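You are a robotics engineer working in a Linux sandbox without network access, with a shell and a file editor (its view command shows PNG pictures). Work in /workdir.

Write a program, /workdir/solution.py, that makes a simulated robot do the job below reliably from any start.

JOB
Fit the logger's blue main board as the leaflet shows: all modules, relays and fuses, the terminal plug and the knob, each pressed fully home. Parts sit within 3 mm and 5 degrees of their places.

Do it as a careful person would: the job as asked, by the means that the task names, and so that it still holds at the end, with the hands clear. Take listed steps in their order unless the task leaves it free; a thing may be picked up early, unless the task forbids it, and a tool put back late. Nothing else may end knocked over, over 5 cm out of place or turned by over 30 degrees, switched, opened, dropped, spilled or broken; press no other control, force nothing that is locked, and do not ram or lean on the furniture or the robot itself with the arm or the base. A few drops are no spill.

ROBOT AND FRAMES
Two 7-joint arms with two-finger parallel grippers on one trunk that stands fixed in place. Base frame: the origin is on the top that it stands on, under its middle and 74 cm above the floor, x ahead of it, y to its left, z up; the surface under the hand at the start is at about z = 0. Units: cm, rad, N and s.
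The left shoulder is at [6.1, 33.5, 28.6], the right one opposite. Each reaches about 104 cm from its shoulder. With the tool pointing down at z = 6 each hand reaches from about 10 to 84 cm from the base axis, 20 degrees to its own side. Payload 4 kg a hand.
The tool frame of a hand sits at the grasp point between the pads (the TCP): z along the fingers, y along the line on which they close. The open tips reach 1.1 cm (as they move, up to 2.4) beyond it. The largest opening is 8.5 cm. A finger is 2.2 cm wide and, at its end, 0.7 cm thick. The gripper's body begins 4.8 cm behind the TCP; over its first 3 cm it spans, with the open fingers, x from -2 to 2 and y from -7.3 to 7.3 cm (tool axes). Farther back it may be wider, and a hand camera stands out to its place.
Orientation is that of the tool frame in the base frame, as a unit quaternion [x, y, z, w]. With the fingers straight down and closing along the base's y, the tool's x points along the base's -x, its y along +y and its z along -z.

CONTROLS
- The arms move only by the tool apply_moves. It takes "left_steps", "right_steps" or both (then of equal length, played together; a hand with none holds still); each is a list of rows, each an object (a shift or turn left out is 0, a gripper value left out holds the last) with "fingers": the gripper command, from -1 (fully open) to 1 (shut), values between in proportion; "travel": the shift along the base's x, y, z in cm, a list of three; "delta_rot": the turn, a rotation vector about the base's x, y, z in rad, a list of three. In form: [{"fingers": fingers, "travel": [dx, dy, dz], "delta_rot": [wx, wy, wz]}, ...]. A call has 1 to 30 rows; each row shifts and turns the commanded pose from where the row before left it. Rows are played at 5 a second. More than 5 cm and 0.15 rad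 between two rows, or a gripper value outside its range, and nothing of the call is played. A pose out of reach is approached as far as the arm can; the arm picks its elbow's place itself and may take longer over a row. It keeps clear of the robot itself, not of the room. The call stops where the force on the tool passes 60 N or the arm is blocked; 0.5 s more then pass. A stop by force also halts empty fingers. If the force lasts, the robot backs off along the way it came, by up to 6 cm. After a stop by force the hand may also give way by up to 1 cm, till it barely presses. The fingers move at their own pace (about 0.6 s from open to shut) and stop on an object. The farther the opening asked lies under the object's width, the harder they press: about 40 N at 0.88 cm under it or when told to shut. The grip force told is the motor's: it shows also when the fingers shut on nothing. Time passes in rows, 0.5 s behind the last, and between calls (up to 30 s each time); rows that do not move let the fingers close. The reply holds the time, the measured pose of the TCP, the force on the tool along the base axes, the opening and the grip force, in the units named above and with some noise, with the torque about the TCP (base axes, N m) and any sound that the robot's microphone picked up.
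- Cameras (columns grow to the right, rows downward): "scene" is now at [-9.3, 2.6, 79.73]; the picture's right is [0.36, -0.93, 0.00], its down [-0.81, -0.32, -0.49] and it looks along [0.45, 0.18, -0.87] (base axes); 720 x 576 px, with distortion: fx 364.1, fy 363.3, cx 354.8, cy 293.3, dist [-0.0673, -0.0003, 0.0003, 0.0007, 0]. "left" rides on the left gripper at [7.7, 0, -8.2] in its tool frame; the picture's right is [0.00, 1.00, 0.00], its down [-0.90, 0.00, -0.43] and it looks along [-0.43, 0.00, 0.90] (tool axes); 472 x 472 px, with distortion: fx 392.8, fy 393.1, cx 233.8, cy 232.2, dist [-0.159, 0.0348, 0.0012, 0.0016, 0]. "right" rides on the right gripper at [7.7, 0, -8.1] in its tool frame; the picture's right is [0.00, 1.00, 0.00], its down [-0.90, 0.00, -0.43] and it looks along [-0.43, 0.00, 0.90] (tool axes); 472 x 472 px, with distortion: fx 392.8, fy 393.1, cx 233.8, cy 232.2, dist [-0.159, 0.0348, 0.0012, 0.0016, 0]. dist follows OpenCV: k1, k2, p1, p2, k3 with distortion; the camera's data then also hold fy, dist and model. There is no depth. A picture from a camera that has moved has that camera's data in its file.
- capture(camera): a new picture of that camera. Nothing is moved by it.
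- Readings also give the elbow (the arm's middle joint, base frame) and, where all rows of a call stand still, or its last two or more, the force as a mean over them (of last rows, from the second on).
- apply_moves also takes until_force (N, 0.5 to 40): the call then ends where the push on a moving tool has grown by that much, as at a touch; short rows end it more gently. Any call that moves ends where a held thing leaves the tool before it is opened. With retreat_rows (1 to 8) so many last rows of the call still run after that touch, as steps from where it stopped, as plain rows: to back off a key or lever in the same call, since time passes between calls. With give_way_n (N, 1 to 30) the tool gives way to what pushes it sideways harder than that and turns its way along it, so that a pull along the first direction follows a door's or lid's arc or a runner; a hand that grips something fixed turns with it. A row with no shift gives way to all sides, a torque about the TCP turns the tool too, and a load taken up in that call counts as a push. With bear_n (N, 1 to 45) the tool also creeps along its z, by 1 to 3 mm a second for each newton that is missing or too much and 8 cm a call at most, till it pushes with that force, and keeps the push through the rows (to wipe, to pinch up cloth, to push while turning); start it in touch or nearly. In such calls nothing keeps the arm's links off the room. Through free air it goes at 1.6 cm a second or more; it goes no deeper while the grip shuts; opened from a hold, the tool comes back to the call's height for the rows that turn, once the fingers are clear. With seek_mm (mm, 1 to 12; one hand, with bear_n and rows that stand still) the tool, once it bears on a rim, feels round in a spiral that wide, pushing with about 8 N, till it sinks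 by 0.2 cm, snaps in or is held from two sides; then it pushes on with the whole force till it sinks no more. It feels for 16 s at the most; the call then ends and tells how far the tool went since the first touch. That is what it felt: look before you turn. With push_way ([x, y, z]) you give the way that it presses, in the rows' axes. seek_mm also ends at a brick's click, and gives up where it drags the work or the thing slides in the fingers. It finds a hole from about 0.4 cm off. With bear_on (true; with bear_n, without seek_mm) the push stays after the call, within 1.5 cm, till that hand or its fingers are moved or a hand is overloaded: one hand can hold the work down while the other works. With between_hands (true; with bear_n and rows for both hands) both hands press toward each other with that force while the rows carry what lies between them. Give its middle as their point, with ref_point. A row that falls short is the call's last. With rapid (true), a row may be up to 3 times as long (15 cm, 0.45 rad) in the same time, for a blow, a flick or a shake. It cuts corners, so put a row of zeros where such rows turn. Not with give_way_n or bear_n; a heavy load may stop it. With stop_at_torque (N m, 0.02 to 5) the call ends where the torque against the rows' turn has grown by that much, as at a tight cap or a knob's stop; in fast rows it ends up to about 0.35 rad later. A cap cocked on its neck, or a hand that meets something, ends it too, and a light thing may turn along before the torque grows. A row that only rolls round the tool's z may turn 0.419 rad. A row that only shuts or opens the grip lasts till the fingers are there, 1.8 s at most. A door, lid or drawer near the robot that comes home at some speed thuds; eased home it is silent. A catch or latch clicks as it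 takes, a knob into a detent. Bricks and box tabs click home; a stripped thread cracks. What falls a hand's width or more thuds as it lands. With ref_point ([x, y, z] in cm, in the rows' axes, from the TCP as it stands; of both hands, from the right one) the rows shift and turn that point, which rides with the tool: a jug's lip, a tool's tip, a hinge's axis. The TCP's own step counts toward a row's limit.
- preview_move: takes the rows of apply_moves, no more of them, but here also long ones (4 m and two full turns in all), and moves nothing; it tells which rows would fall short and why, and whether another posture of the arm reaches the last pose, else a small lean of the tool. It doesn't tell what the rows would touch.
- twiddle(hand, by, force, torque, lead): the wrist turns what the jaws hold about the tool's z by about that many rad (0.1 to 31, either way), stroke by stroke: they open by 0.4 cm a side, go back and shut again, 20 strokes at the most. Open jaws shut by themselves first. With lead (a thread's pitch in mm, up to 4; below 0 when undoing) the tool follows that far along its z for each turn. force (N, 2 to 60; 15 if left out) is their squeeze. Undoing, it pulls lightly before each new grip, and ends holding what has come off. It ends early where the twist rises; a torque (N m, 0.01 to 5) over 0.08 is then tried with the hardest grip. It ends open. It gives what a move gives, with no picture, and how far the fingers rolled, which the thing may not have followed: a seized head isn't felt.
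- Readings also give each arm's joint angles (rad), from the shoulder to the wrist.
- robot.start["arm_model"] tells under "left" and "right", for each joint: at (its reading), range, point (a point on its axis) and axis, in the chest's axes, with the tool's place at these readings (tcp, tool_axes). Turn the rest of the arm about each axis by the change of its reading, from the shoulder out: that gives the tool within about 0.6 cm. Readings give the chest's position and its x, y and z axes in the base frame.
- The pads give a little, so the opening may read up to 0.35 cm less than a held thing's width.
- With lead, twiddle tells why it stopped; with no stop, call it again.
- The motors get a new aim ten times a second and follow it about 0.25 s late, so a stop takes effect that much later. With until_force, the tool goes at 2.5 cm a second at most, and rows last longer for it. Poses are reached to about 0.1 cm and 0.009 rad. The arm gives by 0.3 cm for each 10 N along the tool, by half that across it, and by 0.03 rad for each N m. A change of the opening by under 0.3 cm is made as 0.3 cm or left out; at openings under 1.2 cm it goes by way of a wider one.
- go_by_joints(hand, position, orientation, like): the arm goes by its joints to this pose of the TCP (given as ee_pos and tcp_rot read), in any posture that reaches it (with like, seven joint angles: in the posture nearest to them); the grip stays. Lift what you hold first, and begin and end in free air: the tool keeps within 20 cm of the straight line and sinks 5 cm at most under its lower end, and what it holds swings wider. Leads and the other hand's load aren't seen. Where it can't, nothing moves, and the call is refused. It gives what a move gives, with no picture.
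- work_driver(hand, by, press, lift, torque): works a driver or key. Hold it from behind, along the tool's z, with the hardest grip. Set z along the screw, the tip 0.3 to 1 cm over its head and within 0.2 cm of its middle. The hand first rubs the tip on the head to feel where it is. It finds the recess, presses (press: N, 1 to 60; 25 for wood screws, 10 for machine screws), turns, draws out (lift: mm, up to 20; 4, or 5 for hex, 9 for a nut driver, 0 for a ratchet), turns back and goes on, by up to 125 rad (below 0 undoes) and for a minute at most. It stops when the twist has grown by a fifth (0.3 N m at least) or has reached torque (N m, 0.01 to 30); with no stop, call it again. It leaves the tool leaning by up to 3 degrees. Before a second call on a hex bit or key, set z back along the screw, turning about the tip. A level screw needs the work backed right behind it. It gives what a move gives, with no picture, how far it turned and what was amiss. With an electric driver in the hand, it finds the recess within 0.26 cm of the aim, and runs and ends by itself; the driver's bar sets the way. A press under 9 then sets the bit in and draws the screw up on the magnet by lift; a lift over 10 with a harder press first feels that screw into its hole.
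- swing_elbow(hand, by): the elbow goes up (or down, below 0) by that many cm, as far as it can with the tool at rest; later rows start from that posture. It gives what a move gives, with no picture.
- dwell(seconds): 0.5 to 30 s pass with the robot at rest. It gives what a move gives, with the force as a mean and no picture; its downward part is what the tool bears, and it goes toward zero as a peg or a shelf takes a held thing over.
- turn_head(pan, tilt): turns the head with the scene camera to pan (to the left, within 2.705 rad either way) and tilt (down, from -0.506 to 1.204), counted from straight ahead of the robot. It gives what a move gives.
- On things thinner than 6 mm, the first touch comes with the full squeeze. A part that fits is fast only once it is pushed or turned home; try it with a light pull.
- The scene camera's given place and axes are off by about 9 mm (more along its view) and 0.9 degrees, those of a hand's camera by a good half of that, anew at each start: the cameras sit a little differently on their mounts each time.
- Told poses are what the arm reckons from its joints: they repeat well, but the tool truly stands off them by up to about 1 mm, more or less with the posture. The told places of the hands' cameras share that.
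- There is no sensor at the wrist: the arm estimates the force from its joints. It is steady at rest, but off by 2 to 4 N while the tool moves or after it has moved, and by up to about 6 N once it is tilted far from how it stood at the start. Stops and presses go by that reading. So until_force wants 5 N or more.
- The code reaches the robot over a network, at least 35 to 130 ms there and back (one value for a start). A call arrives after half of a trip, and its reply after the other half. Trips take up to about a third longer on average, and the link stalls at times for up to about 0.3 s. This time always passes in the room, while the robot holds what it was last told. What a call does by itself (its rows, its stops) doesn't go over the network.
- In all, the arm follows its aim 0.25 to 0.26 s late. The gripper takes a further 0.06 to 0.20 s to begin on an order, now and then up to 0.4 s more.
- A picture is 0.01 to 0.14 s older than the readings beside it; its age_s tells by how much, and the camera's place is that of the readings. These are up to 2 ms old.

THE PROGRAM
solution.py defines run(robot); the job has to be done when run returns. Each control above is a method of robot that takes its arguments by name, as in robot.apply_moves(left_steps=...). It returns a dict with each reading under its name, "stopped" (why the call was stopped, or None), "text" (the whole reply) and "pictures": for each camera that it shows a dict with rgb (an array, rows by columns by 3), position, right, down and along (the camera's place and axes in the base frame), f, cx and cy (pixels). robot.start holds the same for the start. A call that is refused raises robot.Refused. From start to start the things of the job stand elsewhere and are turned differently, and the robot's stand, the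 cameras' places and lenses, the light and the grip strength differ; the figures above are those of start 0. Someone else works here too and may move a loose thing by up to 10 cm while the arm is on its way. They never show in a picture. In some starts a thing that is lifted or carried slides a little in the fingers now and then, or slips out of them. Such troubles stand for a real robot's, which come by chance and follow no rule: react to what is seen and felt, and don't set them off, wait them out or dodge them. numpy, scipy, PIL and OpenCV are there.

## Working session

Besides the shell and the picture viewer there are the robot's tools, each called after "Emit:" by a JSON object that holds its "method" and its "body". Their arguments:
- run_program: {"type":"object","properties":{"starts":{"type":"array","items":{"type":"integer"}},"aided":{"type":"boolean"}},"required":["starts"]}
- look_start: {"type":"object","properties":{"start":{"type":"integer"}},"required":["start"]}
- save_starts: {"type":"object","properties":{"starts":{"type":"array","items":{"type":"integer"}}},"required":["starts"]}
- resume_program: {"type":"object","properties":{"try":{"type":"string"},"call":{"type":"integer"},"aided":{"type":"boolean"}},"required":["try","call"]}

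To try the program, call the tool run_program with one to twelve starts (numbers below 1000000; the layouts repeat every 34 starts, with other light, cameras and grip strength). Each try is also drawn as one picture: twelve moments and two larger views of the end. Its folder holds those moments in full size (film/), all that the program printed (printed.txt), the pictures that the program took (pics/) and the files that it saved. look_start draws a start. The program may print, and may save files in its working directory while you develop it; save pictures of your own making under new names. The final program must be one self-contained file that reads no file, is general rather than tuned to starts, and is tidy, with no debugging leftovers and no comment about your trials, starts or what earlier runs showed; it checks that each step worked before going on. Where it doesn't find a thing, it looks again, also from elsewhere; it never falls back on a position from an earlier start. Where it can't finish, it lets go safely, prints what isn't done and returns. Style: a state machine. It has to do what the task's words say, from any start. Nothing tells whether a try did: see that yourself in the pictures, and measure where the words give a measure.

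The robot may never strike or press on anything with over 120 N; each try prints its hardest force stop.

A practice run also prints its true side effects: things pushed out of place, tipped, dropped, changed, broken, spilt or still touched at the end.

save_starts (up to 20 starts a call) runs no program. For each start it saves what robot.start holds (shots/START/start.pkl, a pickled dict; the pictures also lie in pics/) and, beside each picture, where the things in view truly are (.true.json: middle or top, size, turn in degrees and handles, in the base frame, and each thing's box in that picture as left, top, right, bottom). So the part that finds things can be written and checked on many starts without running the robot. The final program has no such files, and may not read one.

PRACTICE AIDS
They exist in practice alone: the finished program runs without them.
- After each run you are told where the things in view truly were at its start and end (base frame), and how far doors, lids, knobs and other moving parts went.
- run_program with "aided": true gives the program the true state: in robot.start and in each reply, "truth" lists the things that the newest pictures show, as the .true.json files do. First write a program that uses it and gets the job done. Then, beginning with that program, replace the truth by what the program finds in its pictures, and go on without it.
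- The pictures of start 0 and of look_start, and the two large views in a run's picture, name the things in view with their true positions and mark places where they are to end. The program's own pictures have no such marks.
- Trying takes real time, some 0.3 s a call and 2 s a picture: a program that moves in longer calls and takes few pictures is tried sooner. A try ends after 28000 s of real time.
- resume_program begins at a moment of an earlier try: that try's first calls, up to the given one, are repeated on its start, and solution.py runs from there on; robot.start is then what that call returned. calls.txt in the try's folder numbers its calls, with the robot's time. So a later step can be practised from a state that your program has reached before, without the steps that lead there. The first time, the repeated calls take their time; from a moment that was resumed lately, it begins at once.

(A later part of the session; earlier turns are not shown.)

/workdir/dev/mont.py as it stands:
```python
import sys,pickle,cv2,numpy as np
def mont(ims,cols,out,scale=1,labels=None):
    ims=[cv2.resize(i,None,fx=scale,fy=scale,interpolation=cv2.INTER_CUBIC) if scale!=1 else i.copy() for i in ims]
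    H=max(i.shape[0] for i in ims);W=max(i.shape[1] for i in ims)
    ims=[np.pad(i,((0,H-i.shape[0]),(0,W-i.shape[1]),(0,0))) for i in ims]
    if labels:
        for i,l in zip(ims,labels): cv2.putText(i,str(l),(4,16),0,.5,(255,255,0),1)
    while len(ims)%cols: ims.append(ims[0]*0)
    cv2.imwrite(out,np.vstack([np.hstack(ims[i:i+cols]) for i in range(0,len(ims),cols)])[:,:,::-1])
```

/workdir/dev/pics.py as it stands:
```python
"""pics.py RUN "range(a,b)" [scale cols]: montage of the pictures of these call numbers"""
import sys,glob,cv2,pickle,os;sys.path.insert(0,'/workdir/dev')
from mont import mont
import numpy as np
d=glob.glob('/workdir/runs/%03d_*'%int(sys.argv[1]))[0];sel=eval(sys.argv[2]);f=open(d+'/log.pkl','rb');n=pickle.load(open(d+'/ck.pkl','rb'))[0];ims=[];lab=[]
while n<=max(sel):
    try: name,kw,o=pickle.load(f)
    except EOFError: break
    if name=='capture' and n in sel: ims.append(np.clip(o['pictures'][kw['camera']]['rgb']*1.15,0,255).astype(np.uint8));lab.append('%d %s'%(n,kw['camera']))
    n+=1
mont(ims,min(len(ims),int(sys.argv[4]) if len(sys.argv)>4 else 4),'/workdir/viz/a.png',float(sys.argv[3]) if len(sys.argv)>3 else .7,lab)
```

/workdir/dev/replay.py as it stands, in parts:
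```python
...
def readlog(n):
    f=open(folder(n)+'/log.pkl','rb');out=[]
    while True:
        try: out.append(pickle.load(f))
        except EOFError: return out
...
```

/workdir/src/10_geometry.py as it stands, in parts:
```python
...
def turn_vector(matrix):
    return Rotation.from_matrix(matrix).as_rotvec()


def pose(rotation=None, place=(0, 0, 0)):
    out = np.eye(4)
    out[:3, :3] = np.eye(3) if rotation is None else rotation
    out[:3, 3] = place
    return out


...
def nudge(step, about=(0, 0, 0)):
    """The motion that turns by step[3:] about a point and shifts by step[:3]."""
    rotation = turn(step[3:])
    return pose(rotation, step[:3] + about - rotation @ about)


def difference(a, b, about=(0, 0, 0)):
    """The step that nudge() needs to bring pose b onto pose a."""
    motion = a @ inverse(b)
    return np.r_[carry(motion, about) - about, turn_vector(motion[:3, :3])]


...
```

View /workdir/runs/013_start4/film.png

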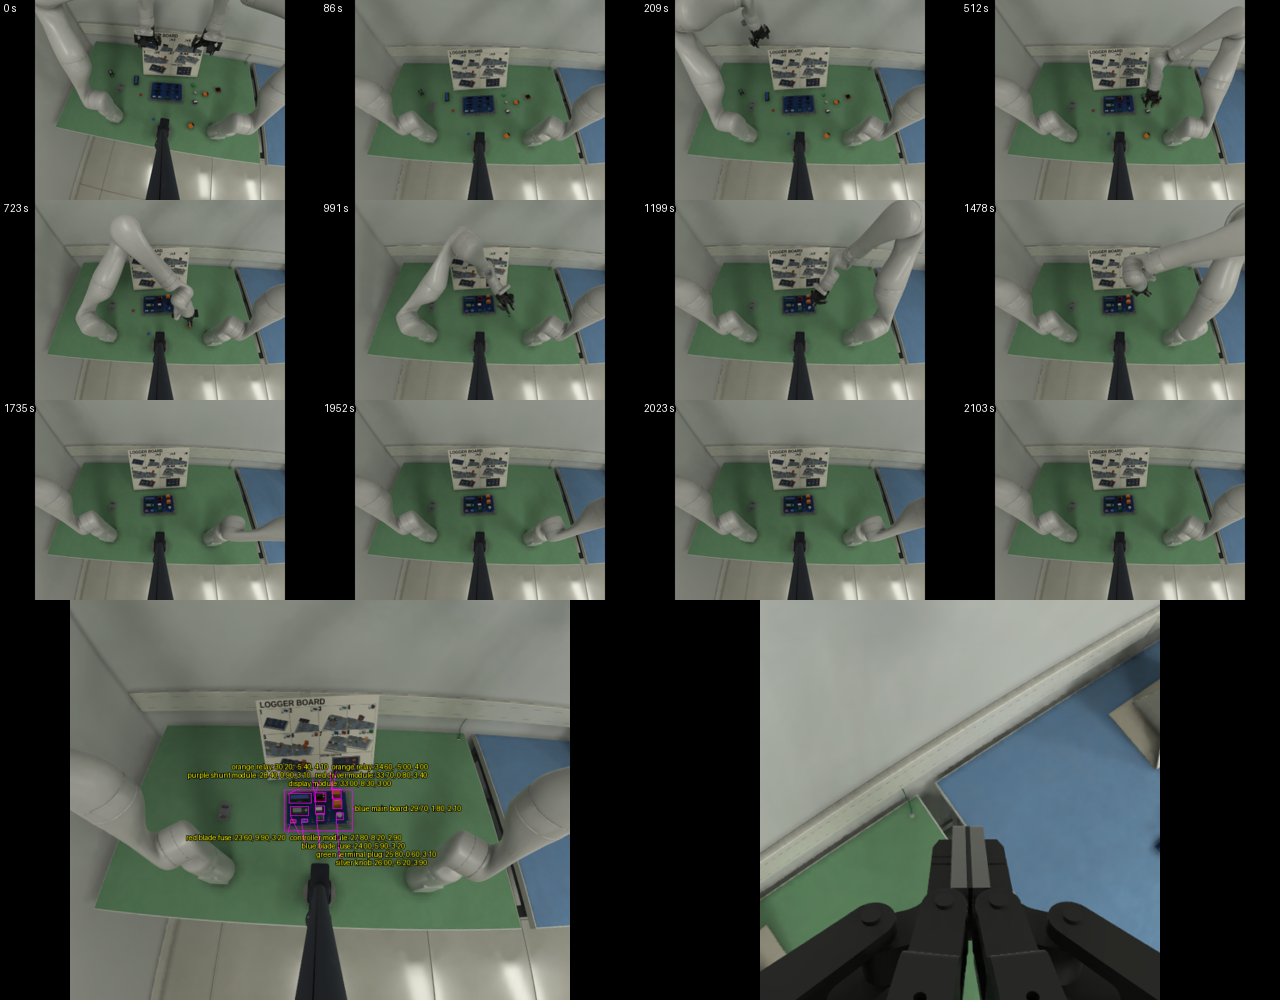

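```bash
cd /workdir && cut -c1-170 runs/013_start4/printed.txt | sed -n 261,560p | sed 's/: the force on the tool changed.*/ force/; s/{.until_force.: \(.*\)}/uf/' | grep -v "^   board\|^\[find\|^\[next"
```

```text
   held [-0.01 -0.01 -0.    0.02  0.06 -0.04] sup 0.57 n 43 pic 393
   follow_board [ 0.02  0.    0.02 -0.01 -0.05  0.06] sup 0.81
     #394 rel [-0.03  0.06  1.32  0.2   0.21  0.46] F [0.2, -0.8, 0.1] w 2.79 uf
     #395 rel [-0.04  0.04  1.12 -0.38  0.31 -0.15] F [-0.3, -1.4, 0.4] w 2.79 uf
     #396 rel [ 0.02  0.    0.94  0.17 -0.41 -0.08] F [1.1, -2.0, 1.3] w 2.79 uf
     #397 heard snap
     #397 rel [ 0.01 -0.18 -0.17 -0.3  -0.39 -0.08] F [-3.8, -4.2, 13.0] w 2.79 uf
     #398 rel [ 0.01 -0.17 -0.17 -0.19 -0.39 -0.08] F [-3.0, -3.2, 6.1] w 2.79 
[verify] step 5 #400 pic 393 t 794 real 417 (robot 296)
   follow_board [-0.01  0.01 -0.02  0.04  0.02 -0.03] sup 0.63
   is_home 5 True [-0.   -0.04 -0.06 -1.23 -0.11 -0.18] sup 0.80 n 156 pic 402
[inspect] step 6 #402 pic 402 t 796 real 418 (robot 297)
   measure red fuse (25.43 20.34 0.21 y-80.5 t88.8) g14.2 q0.78 s0.88 n296 sc0.83 lead inf TRUE d[-0.    0.08  0.03] y-80 t88 pic 409
   settle table (25.44 20.34 0.19 y-80.5 t88.4)  TRUE d[0.   0.08 0.02] y-80 t88
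[plan] step 6 #409 pic 409 t 809 real 423 (robot 301)
   plan right w1.90 53h>35l board (23.59 9.99 2.29 y95.0 t0.2) cost 6.9
[pick] step 6 #410 pic 410 t 809 real 426 (robot 301)
   confirm True (25.47 20.23 0.19 y-79.8 t88.4)  TRUE d[ 0.04 -0.04  0.02] y-80 t88 pic 418
     #422 shut w 1.92 F [0.5, -1.4, 0.5]
   held [ 0.03 -0.01  0.02 -0.12  0.1   0.17] sup 0.74 n 86 pic 424
[carry] step 6 #424 pic 424 t 837 real 435 (robot 309)
[insert] step 6 #427 pic 424 t 848 real 439 (robot 314)
   held [ 0.06  0.12  0.03 -0.35 -0.29  0.38] sup 0.91 n 109 pic 428
   follow_board [ 0.01 -0.1  -0.13 -0.19 -0.07  0.04] sup 0.74
     #429 rel [-0.03  0.06  1.41  0.05 -0.15 -0.25] F [3.7, -1.8, 2.3] w 1.92 uf
   held [-0.02 -0.01 -0.03 -0.17  0.31  0.24] sup 0.95 n 112 pic 430
   follow_board [ 0.01 -0.02  0.03 -0.07 -0.   -0.01] sup 0.67
     #431 rel [ 0.02 -0.06  1.26 -0.13 -0.08  0.13] F [2.5, -1.3, 1.3] w 1.92 uf
     #432 rel [-0.01  0.    1.01 -0.13 -0.08  0.13] F [1.7, -0.8, 0.7] w 1.92 uf
     #433 rel [-0.02 -0.02  0.8  -0.13 -0.08  0.13] F [0.9, -1.2, 1.6] w 1.92 uf
     #434 heard snap
     #434 rel [ 0.06  0.02 -0.07 -0.49  0.09 -0.15] F [1.8, -1.3, 10.0] w 1.92 uf
     #435 rel [ 0.06  0.02 -0.07 -0.23  0.11 -0.04] F [1.9, -0.5, 6.3] w 1.92 
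[verify] step 6 #437 pic 430 t 861 real 448 (robot 323)
   follow_board [-0.05  0.05 -0.   -0.01 -0.   -0.  ] sup 0.78
   is_home 6 True [-0.02  0.02 -0.05  1.85 -0.26 -0.26] sup 0.78 n 93 pic 440
[inspect] step 7 #440 pic 440 t 865 real 450 (robot 324)
   measure blue fuse (7.16 6.65 0.11 y139.3 t88.3) g17.8 q0.97 s0.82 n280 sc0.89 lead inf TRUE d[-0.02 -0.03 -0.07] y140 t88 pic 449
   settle table (7.17 6.65 0.18 y139.6 t88.4)  TRUE d[-0.01 -0.03  0.  ] y140 t88
[plan] step 7 #449 pic 449 t 884 real 458 (robot 331)
   plan right w1.90 43l>45h board (23.90 5.94 2.15 y-85.0 t0.2) cost 7.1
[pick] step 7 #450 pic 450 t 884 real 461 (robot 331)
   confirm True (7.21 6.65 0.18 y140.3 t88.4)  TRUE d[ 0.02 -0.02  0.  ] y140 t88 pic 453
     #457 shut w 1.92 F [-1.4, -2.1, 0.0]
   held [-0.05 -0.   -0.04 -0.09  0.12  0.14] sup 0.68 n 44 pic 459
[carry] step 7 #459 pic 459 t 898 real 468 (robot 337)
[insert] step 7 #462 pic 459 t 909 real 474 (robot 344)
   held [-0.01 -0.   -0.01 -0.17 -0.15  0.28] sup 0.74 n 48 pic 463
   follow_board [-0.01  0.02  0.04  0.04 -0.11  0.06] sup 0.86
     #464 rel [ 0.02 -0.03  1.48  0.05 -0.15 -0.17] F [0.2, -1.4, 0.5] w 1.92 uf
   held [ 0.02  0.    0.01 -0.02 -0.35  0.03] sup 0.70 n 46 pic 465
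   follow_board [ 0.    0.01  0.06  0.04 -0.25  0.04] sup 0.90
     #466 rel [-0.03  0.02  1.27 -0.21 -0.14  0.37] F [0.9, -0.7, 0.5] w 1.92 uf
     #467 rel [ 0.01 -0.04  0.95 -0.19  0.35 -0.21] F [0.1, -0.7, 0.7] w 1.92 uf
     #468 rel [ 0.   -0.02  0.86  0.15 -0.23 -0.1 ] F [-0.5, -1.3, 1.2] w 1.92 uf
     #469 heard snap
     #469 rel [-0.07 -0.    0.07 -0.46 -0.01  0.07] F [1.1, -4.0, 15.6] w 1.92 uf
     #470 rel [-0.08  0.    0.07 -0.1   0.03 -0.08] F [0.5, -2.1, 8.1] w 1.92 
     #471 rel [-0.07  0.    0.08  0.15 -0.08 -0.03] F [0.3, -1.5, 4.0] w 1.92 
[verify] step 7 #473 pic 465 t 923 real 486 (robot 356)
   follow_board [ 0.03 -0.06 -0.11 -0.07  0.29 -0.07] sup 0.71
   is_home 7 True [-0.01 -0.   -0.03  0.46 -0.76 -0.28] sup 0.63 n 76 pic 476
[inspect] step 8 #476 pic 476 t 928 real 489 (robot 358)
   measure plug (39.60 -16.77 0.67 y-58.3 t90.7) g34.7 q0.96 s0.57 n207 sc0.76 lead 0.34 TRUE d[-0.07  0.04 -0.14] y-58 t90 pic 483
   settle table (39.58 -16.79 0.73 y-58.4 t90.0)  TRUE d[-0.09  0.02 -0.07] y-58 t90
[plan] step 8 #483 pic 483 t 940 real 496 (robot 363)
   plan left w2.39 35l>55h table (22.00 -21.00 0.00 y-45.0 t0.0) cost 5.3
[pick] step 8 #484 pic 484 t 940 real 501 (robot 364)
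   confirm True (39.46 -16.83 0.73 y-58.5 t90.0)  TRUE d[-0.21 -0.02 -0.07] y-58 t90 pic 492
     #496 shut w 2.41 F [0.4, -1.2, -0.5]
   held [ 0.   -0.    0.01 -0.12  0.93  0.15] sup 0.91 n 58 pic 498
[carry] step 8 #498 pic 498 t 974 real 512 (robot 375)
[set_down] step 8 #501 pic 498 t 982 real 516 (robot 378)
   held [ 0.01 -0.    0.01  0.06 -0.97 -0.08] sup 0.64 n 41 pic 502
     #503 rel [-0.03 -0.05  1.86 -0.23  0.2  -0.06] F [-3.3, -1.1, 0.3] w 2.41 uf
     #504 rel [ 0.03  0.    0.36  0.09 -0.1  -0.12] F [-1.3, -0.7, 2.4] w 2.41 uf
     #505 apply_moves STOP stopped in row 6 (left hand) force
     #505 rel [ 0.02  0.02  0.37  0.09 -0.1  -0.12] F [-0.6, -2.1, 2.2] w 2.41 uf
[inspect] step 8 #507 pic 502 t 991 real 520 (robot 382)
   measure plug (22.19 -21.06 -0.39 y-44.8 t0.9) g17.1 q0.60 s0.54 n123 sc0.57 lead 0.30 TRUE d[ 0.17  0.04 -0.45] y-45 t0 pic 513
   settle propped (22.19 -21.06 -0.39 y-44.8 t0.9)  TRUE d[ 0.17  0.04 -0.45] y-45 t0
[plan] step 8 #513 pic 513 t 1000 real 525 (robot 385)
   plan left w2.39 1>0 board (24.50 0.55 2.04 y-85.0 t0.1) cost 1.9
[pick] step 8 #514 pic 514 t 1000 real 527 (robot 385)
   confirm True (22.19 -21.05 -0.39 y-45.3 t0.8)  TRUE d[ 0.17  0.05 -0.45] y-45 t0 pic 517
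     #521 shut w 2.44 F [2.1, -1.1, -0.6]
   held [-0.04  0.05 -0.02  0.03  2.54 -0.11] sup 0.68 n 52 pic 523
[carry] step 8 #523 pic 523 t 1016 real 532 (robot 390)
[insert] step 8 #524 pic 523 t 1019 real 534 (robot 392)
   held [ 0.03 -0.01  0.03  0.05 -0.16 -0.06] sup 0.57 n 43 pic 525
   follow_board [-0.03  0.12 -0.03  0.31  0.08  0.07] sup 0.74
     #526 rel [-0.02  0.05  1.64 -0.01  0.05 -0.02] F [0.1, -0.9, 0.9] w 2.44 uf
   held [ 0.03 -0.01  0.03 -0.01  0.45  0.02] sup 0.67 n 51 pic 527
   follow_board [ 0.02  0.01 -0.    0.06  0.06  0.01] sup 0.67
     #528 rel [ 0.06 -0.02  1.24  0.05 -0.03  0.08] F [0.8, -0.1, 0.8] w 2.44 uf
     #529 rel [-0.06  0.    1.15  0.05 -0.02 -0.04] F [-0.2, -0.3, -0.2] w 2.44 uf
     #530 rel [ 0.07 -0.01  0.97  0.05 -0.02 -0.04] F [0.7, 0.2, 0.9] w 2.44 uf
     #531 apply_moves STOP stopped in row 19 (left hand) force
     #531 rel [ 0.05  0.01  0.42 -0.18 -0.01  0.08] F [-1.2, 0.0, -1.8] w 2.41 uf
     #532 rel [ 0.   -0.01  1.54 -0.18 -0.01 -0.04] F [-1.3, -1.1, -3.3] w 2.41 uf
   held [-0.01  0.01 -0.01 -0.02  0.6   0.01] sup 0.58 n 44 pic 533
   follow_board [ 0.01  0.01 -0.    0.01  0.01  0.03] sup 0.68
     #534 rel [-0.05 -0.01  1.32  0.16  0.3  -0.06] F [-0.4, -1.0, -0.1] w 2.41 uf
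     #535 rel [-0.04 -0.03  1.05  0.03 -0.04 -0.07] F [-1.0, 0.0, 0.4] w 2.41 uf
     #536 rel [ 0.03  0.    0.97  0.03 -0.04  0.04] F [-0.1, -0.9, 0.6] w 2.41 uf
     #537 apply_moves STOP stopped in row 19 (left hand) force
     #537 rel [ 0.06  0.02  0.4  -0.09 -0.26 -0.08] F [1.0, -0.2, 0.5] w 2.41 uf
[press] step 8 #539 pic 533 t 1040 real 552 (robot 409)
     #540 shut w 0.00 F [0.8, -0.7, -1.4]
     #541 shut w 0.00 F [1.2, -2.2, -0.1]
[verify] step 8 #545 pic 533 t 1053 real 558 (robot 416)
   follow_board [ 0.06  0.04  0.02 -0.04 -0.07  0.04] sup 0.70
   is_home 8 True [-0.   -0.    0.06 -0.08  0.4  -0.07] sup 0.43 n 48 pic 548
[inspect] step 9 #548 pic 548 t 1057 real 561 (robot 418)
   measure knob (32.29 -18.90 -0.18 y114.2 t0.9) g18.3 q0.70 s0.65 n237 sc0.67 lead 17.01 TRUE d[-0.12  0.11 -0.24] y-103 t0 pic 557
   settle table (32.26 -18.95 0.00 y116.9 t0.0)  TRUE d[-0.14  0.05 -0.06] y-103 t0
[plan] step 9 #557 pic 557 t 1076 real 574 (robot 426)
   plan right w2.02 5l>5l board (26.07 -5.99 3.19 y-84.8 t0.3) cost 1.7
[pick] step 9 #558 pic 558 t 1076 real 582 (robot 428)
   confirm True (32.40 -18.90 0.00 y120.2 t0.0)  TRUE d[-0.    0.1  -0.06] y-103 t0 pic 562
     #566 shut w 2.00 F [1.0, 0.9, 1.8]
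   held [-0.03 -0.07 -0.02  0.02 -0.9  -0.03] sup 0.48 n 43 pic 568
[carry] step 9 #568 pic 568 t 1098 real 589 (robot 435)
[insert] step 9 #571 pic 568 t 1107 real 595 (robot 440)
   held [-0.03  0.11 -0.02 -0.02 -0.79  0.  ] sup 0.48 n 39 pic 572
   follow_board [-0.08 -0.13  0.02 -0.13  0.07 -0.05] sup 0.69
     #573 rel [-0.02  0.01  1.96  0.04  0.31  0.27] F [-1.2, -1.1, 3.3] w 2.0 uf
   held [-0.04  0.02 -0.02 -0.09 -0.37  0.03] sup 0.48 n 36 pic 574
   follow_board [ 0.01  0.02  0.02  0.08  0.05 -0.01] sup 0.62
     #575 rel [-0.   -0.02  1.79 -0.03 -0.21 -0.22] F [0.0, 0.2, 3.6] w 2.0 uf
     #576 rel [ 0.    0.    1.39 -0.03 -0.21 -0.22] F [0.9, 0.7, 2.4] w 2.0 uf
     #577 rel [-0.03 -0.    1.38 -0.01  0.23  0.36] F [0.3, -0.1, 1.7] w 2.0 uf
     #578 rel [ 0.02 -0.03 -0.17  0.22  0.22  0.25] F [-1.1, -2.9, 13.7] w 2.0 uf
     #579 rel [ 0.02 -0.03 -0.15  0.11  0.23  0.25] F [-0.4, -1.9, 6.8] w 2.0 
     #580 rel [ 0.02 -0.03 -0.14  0.11  0.23  0.25] F [-0.1, -1.5, 4.0] w 2.0 
[press] step 9 #582 pic 574 t 1122 real 605 (robot 450)
     #583 shut w 0.00 F [2.1, 0.3, -2.3]
     #584 shut w 0.00 F [0.2, -1.2, -0.2]
     #587 apply_moves STOP stopped in row 30 (right hand) force
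     #587 heard snap
[verify] step 9 #588 pic 574 t 1135 real 611 (robot 456)
   follow_board [-0.01 -0.07 -0.03 -0.11  0.03 -0.01] sup 0.64
   is_home 9 False [-0.02 -0.02 -0.3  -2.04  1.61  0.11] sup 0.75 n 159 pic 591
  !! SETBACK in verify step 9 #591: the part is not home
[recover] step 9 #591 pic 591 t 1139 real 613 (robot 458)
[inspect] step 9 #592 pic 592 t 1139 real 614 (robot 458)
   measure knob (29.05 -7.70 1.18 y-140.2 t47.2) g3.4 q-0.00 s0.29 n42 sc0.14 lead 9.07 TRUE d[ 2.45 -1.35 -2.15] y52 t0 pic 600
[inspect] step 9 #602 pic 602 t 1158 real 626 (robot 466)
   measure knob (26.84 -6.02 3.95 y128.3 t39.1) g1.7 q-0.06 s0.22 n36 sc0.08 lead 9.17 TRUE d[0.33 0.02 0.7 ] y52 t0 pic 607
[inspect] step 9 #610 pic 610 t 1177 real 639 (robot 473)
   measure knob (26.63 -5.12 3.14 y53.0 t13.0) g-3.7 q-0.74 s0.15 n52 sc-0.49 lead 8.33 TRUE d[0.45 1.15 0.06] y52 t0 pic 616
[inspect] step 9 #619 pic 619 t 1196 real 652 (robot 481)
   measure knob (25.98 -6.02 3.40 y-106.4 t5.1) g1.6 q0.07 s0.71 n95 sc0.32 lead 10.17 TRUE d[-0.08  0.13  0.34] y52 t0 pic 624
[inspect] step 9 #626 pic 626 t 1212 real 663 (robot 488)
   measure knob (32.27 -4.52 7.09 y168.3 t104.2) g-0.4 q-1.00 s0.57 n26 sc-0.75 lead 0.00 TRUE d[6.05 0.9  2.99] y52 t0 pic 632
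[inspect] step 9 #635 pic 635 t 1231 real 676 (robot 496)
   measure knob (20.15 -21.95 4.55 y-89.7 t65.9) g-0.1 q-1.00 s0.06 n4 sc-0.75 lead 0.09 TRUE d[ -5.09 -15.8    0.99] y52 t0 pic 640
[inspect] step 9 #645 pic 645 t 1255 real 692 (robot 505)
   measure knob (48.95 -36.90 1.40 y130.0 t87.3) g0.4 q-0.09 s0.01 n6 sc-0.04 lead 0.53 TRUE d[ 22.32 -31.24  -2.46] y52 t0 pic 651
[inspect] step 9 #654 pic 654 t 1274 real 705 (robot 512)
   measure knob (29.25 -36.83 0.57 y89.6 t129.2) g0.3 q-0.03 s0.05 n27 sc0.01 lead 1.11 TRUE d[  3.9  -30.58  -3.86] y52 t0 pic 659
[inspect] step 9 #662 pic 662 t 1291 real 716 (robot 519)
   measure knob (47.93 -49.23 0.19 y90.7 t83.3) g0.1 q0.00 s0.07 n40 sc0.04 lead 0.04 TRUE d[ 22.76 -43.03  -3.61] y52 t0 pic 667
[inspect] step 9 #670 pic 670 t 1308 real 728 (robot 526)
   measure knob (30.94 -32.74 6.51 y0.5 t72.8) g0.2 q-0.11 s0.09 n33 sc-0.01 lead 0.38 TRUE d[  5.09 -27.32   2.86] y52 t0 pic 675
[inspect] step 9 #677 pic 677 t 1324 real 740 (robot 532)
   measure knob (49.38 -50.72 -1.36 y98.2 t93.2) g-0.0 q-0.00 s0.05 n36 sc0.02 lead 0.40 TRUE d[ 22.55 -44.62  -5.31] y52 t0 pic 682
[inspect] step 9 #685 pic 685 t 1340 real 751 (robot 538)
   measure knob (28.92 -36.26 -1.32 y50.7 t89.0) g0.2 q0.01 s0.02 n16 sc0.02 lead 0.05 TRUE d[  3.56 -30.61  -5.2 ] y52 t0 pic 690
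[inspect] step 9 #692 pic 692 t 1357 real 763 (robot 545)
   measure knob (-35.38 -52.70 -55.90 y-46.0 t165.9) g7.4 q0.05 s0.08 n51 sc0.07 lead 4.32 TRUE d[-61.19 -46.58 -60.61] y52 t0 pic 697
[inspect] step 9 #699 pic 699 t 1373 real 775 (robot 551)
   measure knob (-4.56 -52.15 2.29 y-31.7 t88.0) g-0.0 q-1.00 s0.00 n0 sc-0.75 lead 0.01 TRUE d[-30.99 -46.67  -1.58] y52 t0 pic 704
[inspect] step 9 #712 pic 712 t 1406 real 794 (robot 564)
   measure knob (20.13 4.16 -1.24 y87.9 t89.1) g0.0 q-0.04 s0.15 n56 sc0.06 lead 0.04 TRUE d[-5.03 10.37 -5.12] y52 t0 pic 718
[inspect] step 9 #724 pic 724 t 1435 real 811 (robot 575)
   measure knob (27.56 8.14 7.23 y-78.0 t67.5) g-3.7 q-0.51 s0.23 n92 sc-0.26 lead 6.91 TRUE d[ 2.23 14.71  3.65] y52 t0 pic 730
[inspect] step 9 #732 pic 732 t 1454 real 824 (robot 582)
   measure knob (30.17 -16.08 -23.75 y-2.5 t94.2) g-9.0 q-0.74 s0.02 n13 sc-0.49 lead 1.28 TRUE d[  4.08  -9.05 -27.71] y52 t0 pic 738
[inspect] step 9 #743 pic 743 t 1480 real 840 (robot 592)
   measure knob (23.54 13.85 -5.52 y-11.9 t30.6) g-0.6 q-0.17 s0.19 n27 sc0.01 lead 9.50 TRUE d[-2.15 19.76 -8.7 ] y52 t0 pic 748
[inspect] step 9 #751 pic 751 t 1498 real 851 (robot 598)
   measure knob (29.21 -6.22 -0.18 y47.9 t29.9) g-9.6 q-0.81 s0.18 n66 sc-0.56 lead 3.01 TRUE d[ 2.82  0.12 -3.35] y52 t0 pic 758
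[inspect] step 9 #760 pic 760 t 1519 real 865 (robot 606)
   measure knob (36.47 -7.34 4.52 y-29.2 t18.5) g-5.7 q-0.59 s0.12 n29 sc-0.34 lead 5.77 TRUE d[10.37 -0.89  1.42] y52 t0 pic 769
[inspect] step 9 #771 pic 771 t 1548 real 882 (robot 617)
   measure knob (27.47 -4.34 -0.04 y-104.1 t25.4) g3.0 q-0.26 s0.35 n51 sc-0.01 lead 8.75 TRUE d[ 1.28  1.56 -3.19] y52 t0 pic 776
[inspect] step 9 #780 pic 780 t 1564 real 895 (robot 624)
   measure knob (24.82 -26.90 3.91 y-23.8 t132.3) g0.1 q-1.00 s0.05 n8 sc-0.75 lead 1.37 TRUE d[ -1.41 -21.27  -0.55] y52 t0 pic 786
[inspect] step 9 #789 pic 789 t 1586 real 908 (robot 632)
   measure knob (54.56 -34.38 -9.05 y145.6 t52.1) g0.4 q0.02 s0.05 n20 sc0.04 lead 0.05 TRUE d[ 28.45 -28.83 -12.43] y52 t0 pic 794
[inspect] step 9 #798 pic 798 t 1606 real 922 (robot 639)
   measure knob (26.15 -21.10 -0.10 y-171.0 t84.4) g0.1 q-0.03 s0.05 n30 sc0.01 lead 0.04 TRUE d[  0.24 -15.73  -3.92] y52 t0 pic 802
[inspect] step 9 #804 pic 804 t 1621 real 933 (robot 645)
   measure knob (42.43 -38.21 8.95 y77.1 t95.4) g-0.3 q-0.03 s0.04 n13 sc0.01 lead 0.00 TRUE d[ 16.94 -31.35   4.97] y52 t0 pic 809
[inspect] step 9 #812 pic 812 t 1637 real 945 (robot 652)
   measure knob (29.11 -34.41 10.81 y29.7 t142.4) g0.2 q-1.00 s0.12 n59 sc-0.75 lead 1.56 TRUE d[  2.94 -27.72   6.24] y52 t0 pic 817
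[inspect] step 9 #820 pic 820 t 1659 real 959 (robot 660)
   measure knob (41.22 -54.42 2.18 y80.0 t124.5) g0.2 q-0.10 s0.03 n9 sc-0.03 lead 1.99 TRUE d[ 15.9  -48.37  -2.2 ] y52 t0 pic 825
[inspect] step 9 #827 pic 827 t 1673 real 970 (robot 666)
   measure knob (28.69 -37.61 -0.30 y143.0 t80.8) g0.3 q-0.02 s0.08 n40 sc0.03 lead 0.03 TRUE d[  2.13 -32.02  -4.07] y52 t0 pic 832
[inspect] step 9 #835 pic 835 t 1692 real 982 (robot 673)
   measure knob (11.00 -54.97 1.24 y-44.1 t140.4) g0.2 q-0.10 s0.01 n5 sc-0.05 lead 5.24 TRUE d[-15.24 -48.29  -3.31] y52 t0 pic 840
[inspect] step 9 #842 pic 842 t 1707 real 993 (robot 680)
   measure knob (-5.10 -54.77 5.24 y-138.3 t85.8) g0.0 q0.00 s0.12 n44 sc0.06 lead 0.02 TRUE d[-31.04 -49.4    1.4 ] y52 t0 pic 847
  !! SETBACK in find step 9 #853: the arm took another posture than planned
[recover] step 9 #853 pic 851 t 1735 real 1012 (robot 692)
  !! SETBACK in find step 9 #857: go_by_joints was refused: it found no way there; nothing moved
[recover] step 9 #857 pic 854 t 1747 real 1022 (robot 696)
[inspect] step 9 #861 pic 861 t 1757 real 1030 (robot 701)
   measure knob (21.02 15.51 -0.50 y-81.5 t105.7) g-0.1 q-0.01 s0.04 n23 sc0.02 lead 1.86 TRUE d[-4.34 22.2  -4.63] y52 t0 pic 867
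[inspect] step 9 #871 pic 871 t 1780 real 1045 (robot 711)
   measure knob (28.40 6.06 7.46 y59.8 t63.2) g-4.9 q-1.00 s0.23 n59 sc-0.75 lead 0.17 TRUE d[ 1.68 12.07  3.93] y52 t0 pic 878
[inspect] step 9 #880 pic 880 t 1800 real 1059 (robot 719)
   measure knob (16.40 23.80 0.42 y144.2 t101.8) g0.4 q0.02 s0.07 n49 sc0.04 lead 0.93 TRUE d[-9.07 30.63 -3.65] y52 t0 pic 885
[inspect] step 9 #887 pic 887 t 1814 real 1070 (robot 725)
   measure knob (-1.71 25.21 1.48 y-43.2 t94.9) g0.1 q0.00 s0.02 n13 sc0.01 lead 0.03 TRUE d[-28.25  30.78  -2.49] y52 t0 pic 896
[inspect] step 9 #903 pic 903 t 1846 real 1091 (robot 739)
   measure knob (34.35 3.89 3.54 y-126.3 t52.7) g-1.6 q-1.00 s0.36 n19 sc-0.75 lead 0.53 TRUE d[8.36 9.43 0.15] y52 t0 pic 909
[inspect] step 9 #912 pic 912 t 1867 real 1103 (robot 747)
   measure knob (25.99 0.27 3.30 y-50.5 t96.8) g-3.0 q-0.49 s0.23 n111 sc-0.24 lead 0.88 TRUE d[ 0.69  6.92 -0.7 ] y52 t0 pic 919
[inspect] step 9 #923 pic 923 t 1889 real 1118 (robot 758)
  !! SETBACK in inspect step 9 #927: the arm took another posture than planned
[recover] step 9 #927 pic 925 t 1900 real 1124 (robot 762)
[inspect] step 9 #928 pic 928 t 1900 real 1128 (robot 763)
  !! SETBACK in inspect step 9 #933: the arm took another posture than planned
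[recover] step 9 #933 pic 931 t 1918 real 1136 (robot 770)
[inspect] step 9 #934 pic 934 t 1918 real 1139 (robot 771)
  !! SETBACK in inspect step 9 #939: the arm took another posture than planned
[recover] step 9 #939 pic 937 t 1935 real 1147 (robot 777)
[inspect] step 9 #940 pic 940 t 1935 real 1150 (robot 777)
  !! SETBACK in inspect step 9 #945: the arm took another posture than planned
[recover] step 9 #945 pic 943 t 1952 real 1157 (robot 783)
[inspect] step 9 #946 pic 946 t 1952 real 1160 (robot 784)
  !! SETBACK in inspect step 9 #951: the arm took another posture than planned
[recover] step 9 #951 pic 949 t 1970 real 1169 (robot 791)
```

```bash
cd /workdir && export OMP_NUM_THREADS=1 OPENBLAS_NUM_THREADS=1 && cat > dev/t_track.py <<'EOF'
from replay import *
log=readlog(sys.argv[1]);cmd={}
np.set_printoptions(precision=3)
for n,(name,kw,o) in enumerate(log):
    if isinstance(o,str) or name not in('go_by_joints','apply_moves'): continue
    if name=='go_by_joints':
        h=kw['hand'];cmd[h]=pose(Rotation.from_quat(kw['orientation']).as_matrix(),kw['position']);st=np.zeros(6)
    else:
        h='left' if 'left_steps' in kw else 'right';st=np.zeros(6)
        if cmd.get(h) is None: continue
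        for r in kw[h+'_steps']:
            s=np.r_[r.get('travel',[0,0,0]),r.get('delta_rot',[0,0,0])].astype(float);cmd[h]=nudge(s,cmd[h][:3,3])@cmd[h];st+=s
    T=pose(Rotation.from_quat(o[h+'_tcp_rot']).as_matrix(),o[h+'_ee_pos'])
    if o['stopped']: cmd[h]=None;continue
    if n in eval(sys.argv[2]): print(n,name[:2],h[0],'step',st[:3],st[3:]*57.3,'err',difference(T,cmd[h],T[:3,3])*(1,1,1,57.3,57.3,57.3),'pos',T[:3,3])
EOF
cd dev && python3 t_track.py 13 "[*range(186,199),*range(232,244),*range(314,327),*range(523,531),*range(568,580)]"
```

```text
187 go l step [0. 0. 0.] [0. 0. 0.] err [-0.007  0.001  0.028 -0.304  0.106  0.041] pos [40.83 33.05  9.91]
188 go l step [0. 0. 0.] [0. 0. 0.] err [ 0.006  0.046 -0.029  0.116  0.034 -0.265] pos [36.72 19.34 10.6 ]
189 go l step [0. 0. 0.] [0. 0. 0.] err [-0.006 -0.072 -0.007  0.141  0.366 -0.168] pos [27.61  8.78 11.32]
191 ap l step [ 0.045 -0.604 -4.133] [ 0.493 -0.533  0.092] err [-0.051  0.062 -0.014 -0.148 -0.066  0.226] pos [27.61  8.31  7.18]
193 ap l step [ 0.029 -0.085 -0.293] [ 0.036  0.308 -0.232] err [-0.    -0.043 -0.031  0.049 -0.119 -0.027] pos [27.69  8.12  6.87]
194 ap l step [-0.051  0.105 -0.183] [-0.197  0.053  0.253] err [ 0.001  0.031 -0.058  0.247 -0.172 -0.28 ] pos [27.64  8.3   6.66]
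195 ap l step [-0.001 -0.075 -0.123] [-0.197  0.053  0.253] err [ 0.021 -0.014 -0.015 -0.204 -0.256  0.037] pos [27.66  8.18  6.58]
196 ap l step [ 0.    -0.    -1.659] [0. 0. 0.] err [ 0.049  0.023  0.614  0.282 -0.232  0.037] pos [27.69  8.22  5.55]
197 ap l step [0.    0.    0.471] [0. 0. 0.] err [ 0.051  0.025  0.142  0.282 -0.232 -0.048] pos [27.69  8.22  5.55]
198 ap l step [0.    0.    0.183] [0. 0. 0.] err [ 0.051  0.036 -0.041  0.12  -0.24  -0.048] pos [27.69  8.23  5.55]
233 go r step [0. 0. 0.] [0. 0. 0.] err [ 0.039 -0.028  0.002  0.249  0.008  0.081] pos [ 41.37 -18.43  10.21]
234 go r step [0. 0. 0.] [0. 0. 0.] err [ 0.03   0.019 -0.047  0.258  0.212  0.015] pos [33.53  1.22 11.76]
236 ap r step [ 0.094 -0.854 -4.624] [ 0.055 -0.331  0.198] err [ 0.026  0.012 -0.042  0.062  0.051 -0.105] pos [33.62  0.36  7.14]
238 ap r step [ 0.013 -0.003 -0.319] [0.307 0.171 0.102] err [-0.017  0.025 -0.013 -0.245 -0.12  -0.207] pos [33.59  0.37  6.85]
239 ap r step [ 0.043 -0.013 -0.229] [0.307 0.171 0.102] err [-0.01   0.028 -0.014  0.019 -0.346  0.1  ] pos [33.64  0.36  6.62]
240 ap r step [-0.007 -0.003 -0.149] [-0.264  0.227 -0.307] err [-0.013 -0.009 -0.035  0.252  0.077 -0.076] pos [33.63  0.32  6.45]
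241 ap r step [ 0.    -0.    -1.598] [0. 0. 0.] err [ 0.016  0.01   0.623  0.097 -0.092 -0.076] pos [33.66  0.34  5.51]
242 ap r step [0.    0.    0.423] [0. 0. 0.] err [ 0.007  0.011  0.2    0.097 -0.092 -0.076] pos [33.65  0.34  5.51]
243 ap r step [0.    0.    0.183] [0. 0. 0.] err [ 0.007  0.011  0.017  0.097 -0.092 -0.076] pos [33.65  0.34  5.51]
315 go r step [0. 0. 0.] [0. 0. 0.] err [ 0.039 -0.026 -0.034 -0.     0.033 -0.127] pos [ 32.85 -19.62   8.76]
316 go r step [0. 0. 0.] [0. 0. 0.] err [-0.039  0.025  0.046 -0.028 -0.134  0.074] pos [ 33.94 -13.01  10.27]
317 go r step [0. 0. 0.] [0. 0. 0.] err [ 0.021  0.027 -0.032 -0.048 -0.223 -0.139] pos [35.46 -4.81 11.98]
319 ap r step [ 0.07  -0.061 -4.191] [ 0.257 -0.938  0.076] err [-0.009 -0.022 -0.001  0.093 -0.101 -0.18 ] pos [35.5  -4.92  7.82]
321 ap r step [ 0.038  0.023 -0.305] [-0.23  -0.103 -0.034] err [ 0.003  0.005  0.023 -0.143 -0.132 -0.161] pos [35.55 -4.87  7.54]
322 ap r step [-0.012 -0.027 -0.225] [ 0.237  0.03  -0.019] err [-0.015 -0.009 -0.002  0.087 -0.028 -0.127] pos [35.52 -4.91  7.29]
323 ap r step [ 0.018  0.013 -0.125] [-0.23  -0.103 -0.034] err [-0.013 -0.002  0.022 -0.155  0.054 -0.109] pos [35.54 -4.89  7.19]
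324 ap r step [-0.     0.    -1.605] [0. 0. 0.] err [ 0.062  0.028  0.617 -0.016  0.532  0.091] pos [35.61 -4.86  6.18]
325 ap r step [0.    0.    0.503] [0. 0. 0.] err [ 0.047  0.028  0.125 -0.03   0.308 -0.018] pos [35.6  -4.86  6.19]
326 ap r step [0.    0.    0.189] [0. 0. 0.] err [ 0.037  0.027 -0.064 -0.155  0.054 -0.109] pos [35.59 -4.86  6.19]
524 go l step [0. 0. 0.] [0. 0. 0.] err [ 0.013  0.024  0.024 -0.113 -0.144 -0.119] pos [24.51  0.58 11.48]
526 ap l step [-0.132  0.008 -4.477] [ 0.734 -2.27   0.023] err [ 0.065  0.037  0.061 -0.057 -0.132 -0.142] pos [24.43  0.6   7.04]
528 ap l step [-0.015 -0.    -0.305] [ 0.038 -0.406  0.034] err [ 0.05  -0.033 -0.004 -0.077 -0.184 -0.064] pos [24.4   0.53  6.67]
529 ap l step [ 0.015  0.07  -0.135] [ 0.021  0.052 -0.078] err [ 0.045  0.027  0.051 -0.095 -0.236 -0.101] pos [24.41  0.66  6.59]
530 ap l step [ 0.005 -0.06  -0.205] [0.018 0.052 0.036] err [ 0.039 -0.043  0.067 -0.113 -0.287 -0.137] pos [24.41  0.53  6.4 ]
569 go r step [0. 0. 0.] [0. 0. 0.] err [-0.007  0.002  0.003 -0.191  0.121  0.03 ] pos [ 31.12 -14.41   9.48]
570 go r step [0. 0. 0.] [0. 0. 0.] err [-0.03   0.01  -0.014 -0.07  -0.034  0.059] pos [ 28.87 -10.08  10.65]
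571 go r step [0. 0. 0.] [0. 0. 0.] err [-0.002  0.016 -0.001 -0.004 -0.021 -0.141] pos [25.87 -6.01 11.92]
573 ap r step [ 0.004 -0.157 -3.995] [-0.3    2.08   0.074] err [ 0.014  0.023 -0.046  0.304 -0.033  0.13 ] pos [25.89 -6.16  7.88]
575 ap r step [-0.02  -0.013 -0.263] [-0.368  0.426 -0.252] err [ 0.004  0.026  0.047  0.09  -0.027 -0.089] pos [25.86 -6.17  7.71]
576 ap r step [ 0.01  -0.003 -0.293] [ 0.215 -0.007  0.217] err [ 0.014  0.029 -0.059 -0.125 -0.02  -0.306] pos [25.88 -6.17  7.31]
577 ap r step [-0.01  -0.003 -0.043] [ 0.215 -0.007  0.217] err [ 0.014  0.043 -0.026  0.106  0.008  0.058] pos [25.87 -6.16  7.3 ]
578 ap r step [ 0.     0.    -2.049] [0. 0. 0.] err [-0.028 -0.008  0.473  0.119 -0.221 -0.057] pos [25.83 -6.21  5.75]
579 ap r step [0.    0.    0.343] [0. 0. 0.] err [-0.017 -0.008  0.15   0.114 -0.106 -0.057] pos [25.84 -6.21  5.77]
```

```bash
cd /workdir && python3 dev/pics.py 13 "[93,96,101,107,502,510,513,517,523,525,527,548]" .9 4
```

```text
(no output)
```

View /workdir/viz/a.png

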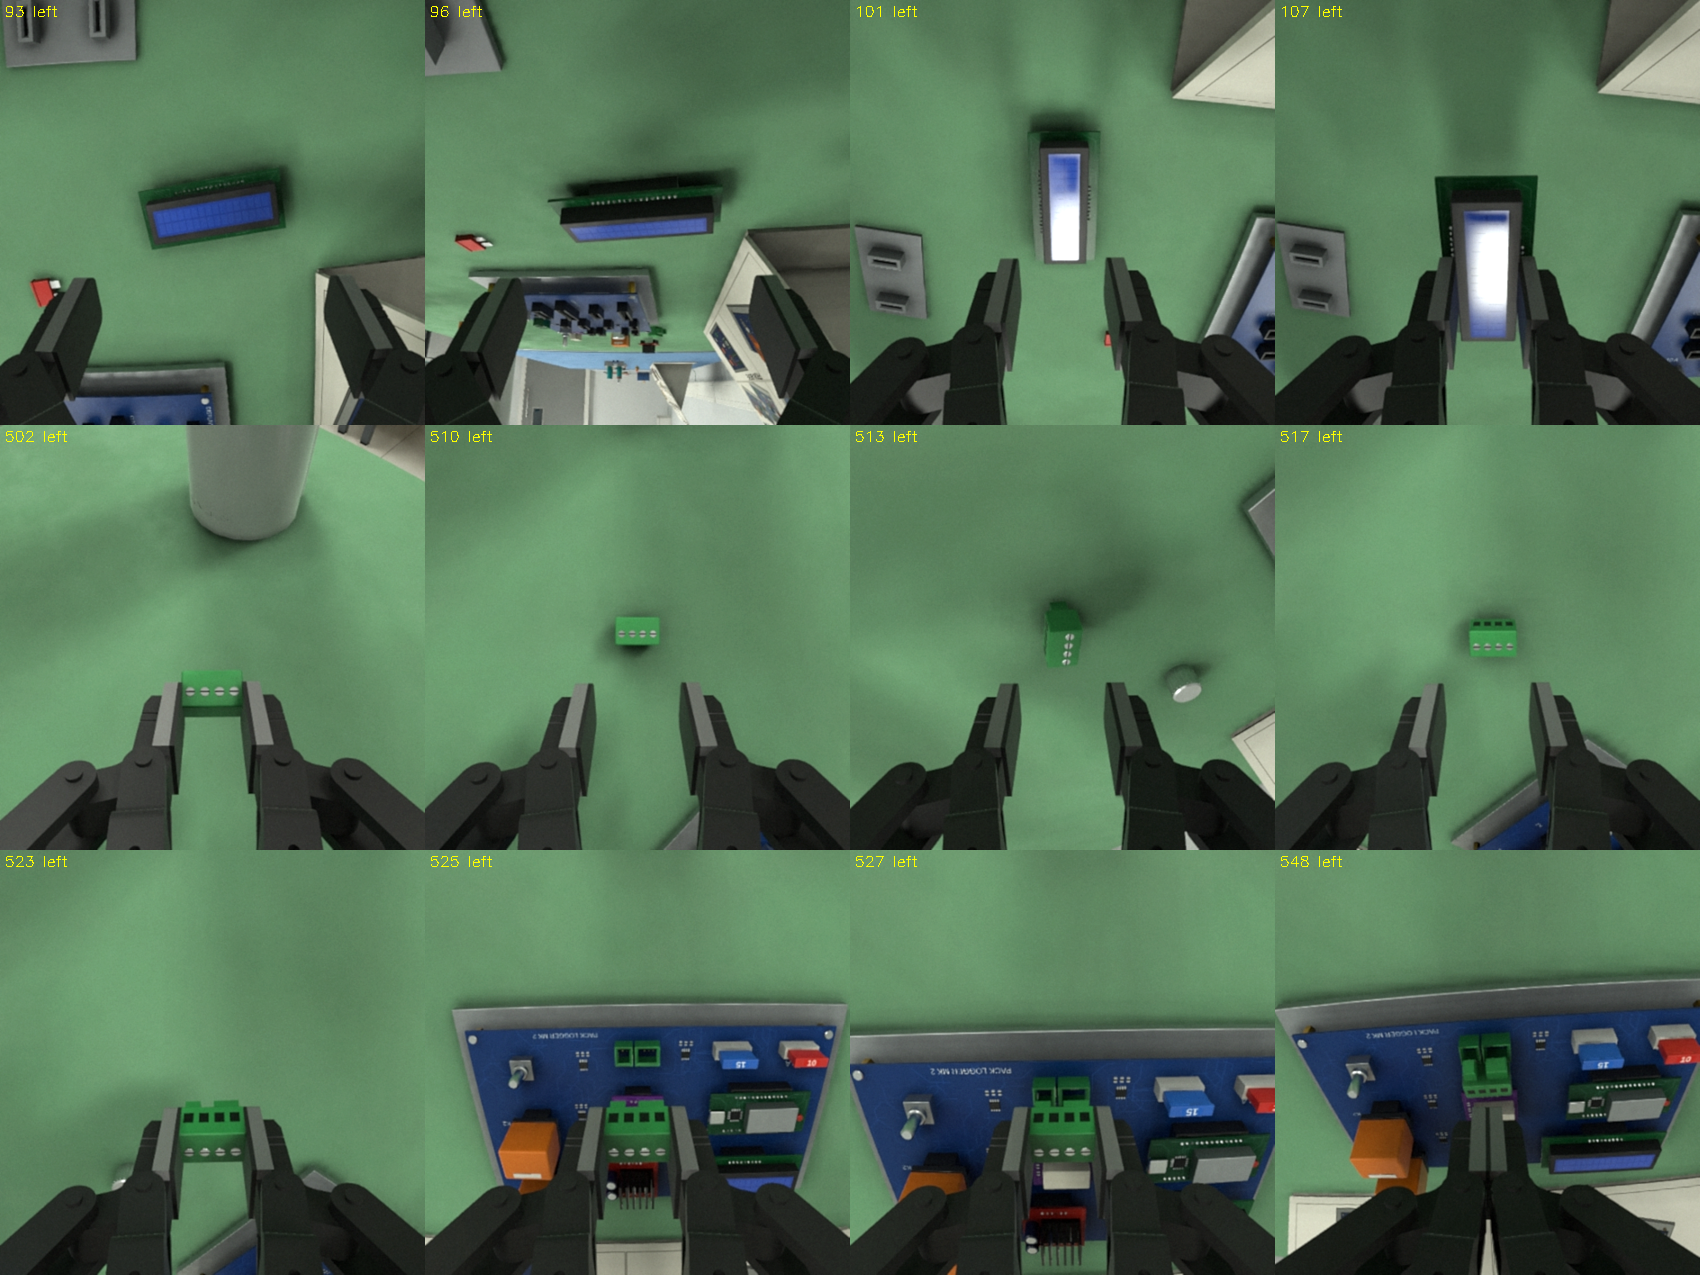

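```bash
cd /workdir/dev && export OMP_NUM_THREADS=1 OPENBLAS_NUM_THREADS=1 && cat > t_grid.py <<'EOF'
from replay import *
np.set_printoptions(precision=3)
log=readlog(13);D={'left':[],'right':[]}
for n,(name,kw,o) in enumerate(log):
    if name=='go_by_joints' and not isinstance(o,str) and not o['stopped']:
        h=kw['hand'];C=pose(Rotation.from_quat(kw['orientation']).as_matrix(),kw['position']);T=pose(Rotation.from_quat(o[h+'_tcp_rot']).as_matrix(),o[h+'_ee_pos'])
        if np.abs(difference(T,C,T[:3,3])).max()<.3: D[h].append((C,T,np.array(o[h+'_joint angles']),np.array(kw['like'])))
for h,d in D.items():
    E=np.array([difference(T,C,T[:3,3]) for C,T,_,_ in d]);print(h,len(d),'sd',E.std(0),'max',np.abs(E).max(0))
    P=np.array([np.r_[T[:3,3],turn_vector(T[:3,:3])] for _,T,_,_ in d]);Q=np.array([x[2] for x in d])
    for k in range(3):
        s=np.linspace(.05,.2,30001);a=np.abs(np.exp(2j*np.pi*P[:,k,None]/s).mean(0));print('  axis',k,s[a.argmax()],a.max())
    for k in range(7):
        s=np.linspace(.0025,.02,30001);a=np.abs(np.exp(2j*np.pi*Q[:,k,None]/s).mean(0));print('  joint',k,s[a.argmax()],a.max(),'err sd',(Q[:,k]-np.array([x[3][k] for x in d])).std())
    print(np.histogram(E[:,0],np.arange(-.09,.1,.02))[0],np.histogram(E[:,5],np.arange(-.009,.01,.002))[0])
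EOF
python3 t_grid.py
```

```text
left 132 sd [0.033 0.032 0.033 0.003 0.002 0.002] max [0.099 0.1   0.091 0.006 0.006 0.005]
  axis 0 0.0738 0.30643364198303624
  axis 1 0.15647500000000003 0.26746988665125015
  axis 2 0.055515 0.21520992166495653
  joint 0 0.006924583333333335 0.23353374802151552 err sd 0.03103018583350876
  joint 1 0.0035575833333333336 0.21316278522755824 err sd 0.0037450783849591546
  joint 2 0.0035558333333333336 0.2309243866762526 err sd 0.03887687169063253
  joint 3 0.002758416666666667 0.2329130257816044 err sd 0.0038725251649245765
  joint 4 0.0029964166666666668 0.22726600873928016 err sd 0.01842859529888666
  joint 5 0.0035570000000000003 0.27382648663063797 err sd 0.00789218496388479
  joint 6 0.012626083333333335 0.2696678732502295 err sd 0.015454627944070357
[ 1  7 11 15 33 34 20  6  3] [ 0  3 14 36 34 29 16  0  0]
right 370 sd [0.036 0.029 0.035 0.002 0.002 0.002] max [0.091 0.133 0.116 0.006 0.007 0.006]
  axis 0 0.17584 0.14916403766105785
  axis 1 0.15386 0.14213345121351134
  axis 2 0.189965 0.20622444117211053
  joint 0 0.003558166666666667 0.21545870709118148 err sd 0.0957790151826542
  joint 1 0.006857500000000001 0.19138717462932556 err sd 0.12398840034405037
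  joint 2 0.0035575833333333336 0.20437768381532564 err sd 0.13400566856092733
  joint 3 0.0034269166666666667 0.17604610986493374 err sd 0.0032208302211640815
  joint 4 0.003556416666666667 0.17835013875610625 err sd 0.14999989902828761
  joint 5 0.014132833333333336 0.14213912065258408 err sd 0.16525284857417336
  joint 6 0.004826916666666667 0.17067701081517922 err sd 0.08977885959213214
[10 16 36 69 74 76 49 32  7] [  0   2  30  91 124  83  36   4   0]
```

```bash
cd /workdir && cat > solution.py <<'EOF'
import numpy as np
from scipy.spatial.transform import Rotation as R
np.set_printoptions(precision=3,suppress=True,linewidth=200)
def run(robot):
    h='left'
    o=robot.apply_moves(left_steps=[{'travel':[-2.13,1.27,-3.31],'delta_rot':[0.013,0.021,0.1]}]*5)
    p0=np.array(o[h+'_ee_pos']);r0=R.from_quat(o[h+'_tcp_rot']);q0=np.array(o[h+'_joint angles']);c=np.zeros(6)
    def go(s,n=1):
        nonlocal c
        s=np.array(s,float);c=c+s
        o=robot.apply_moves(left_steps=[{'travel':(s[:3]/n).tolist(),'delta_rot':(s[3:]/n).tolist()}]*n)
        print(c*(1,1,1,1e3,1e3,1e3),'|',np.array(o[h+'_ee_pos'])-p0,np.round((R.from_quat(o[h+'_tcp_rot'])*r0.inv()).as_rotvec()*1e3),np.round((o[h+'_joint angles']-q0)*1e3))
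    for k in range(12): go([.025,0,0,0,0,0])
    for k in range(12): go([-.025,0,0,0,0,0])
    for k in range(10): go([0,.025,0,0,0,0])
    for k in range(8): go([0,0,0,.002,0,0])
    for k in range(8): go([0,0,0,-.002,0,0])
    for k in range(14): go([0,0,-.05,0,0,0])
    for k in range(3): go([0,0,0,0,0,0])
EOF
```

```text
(no output)
```

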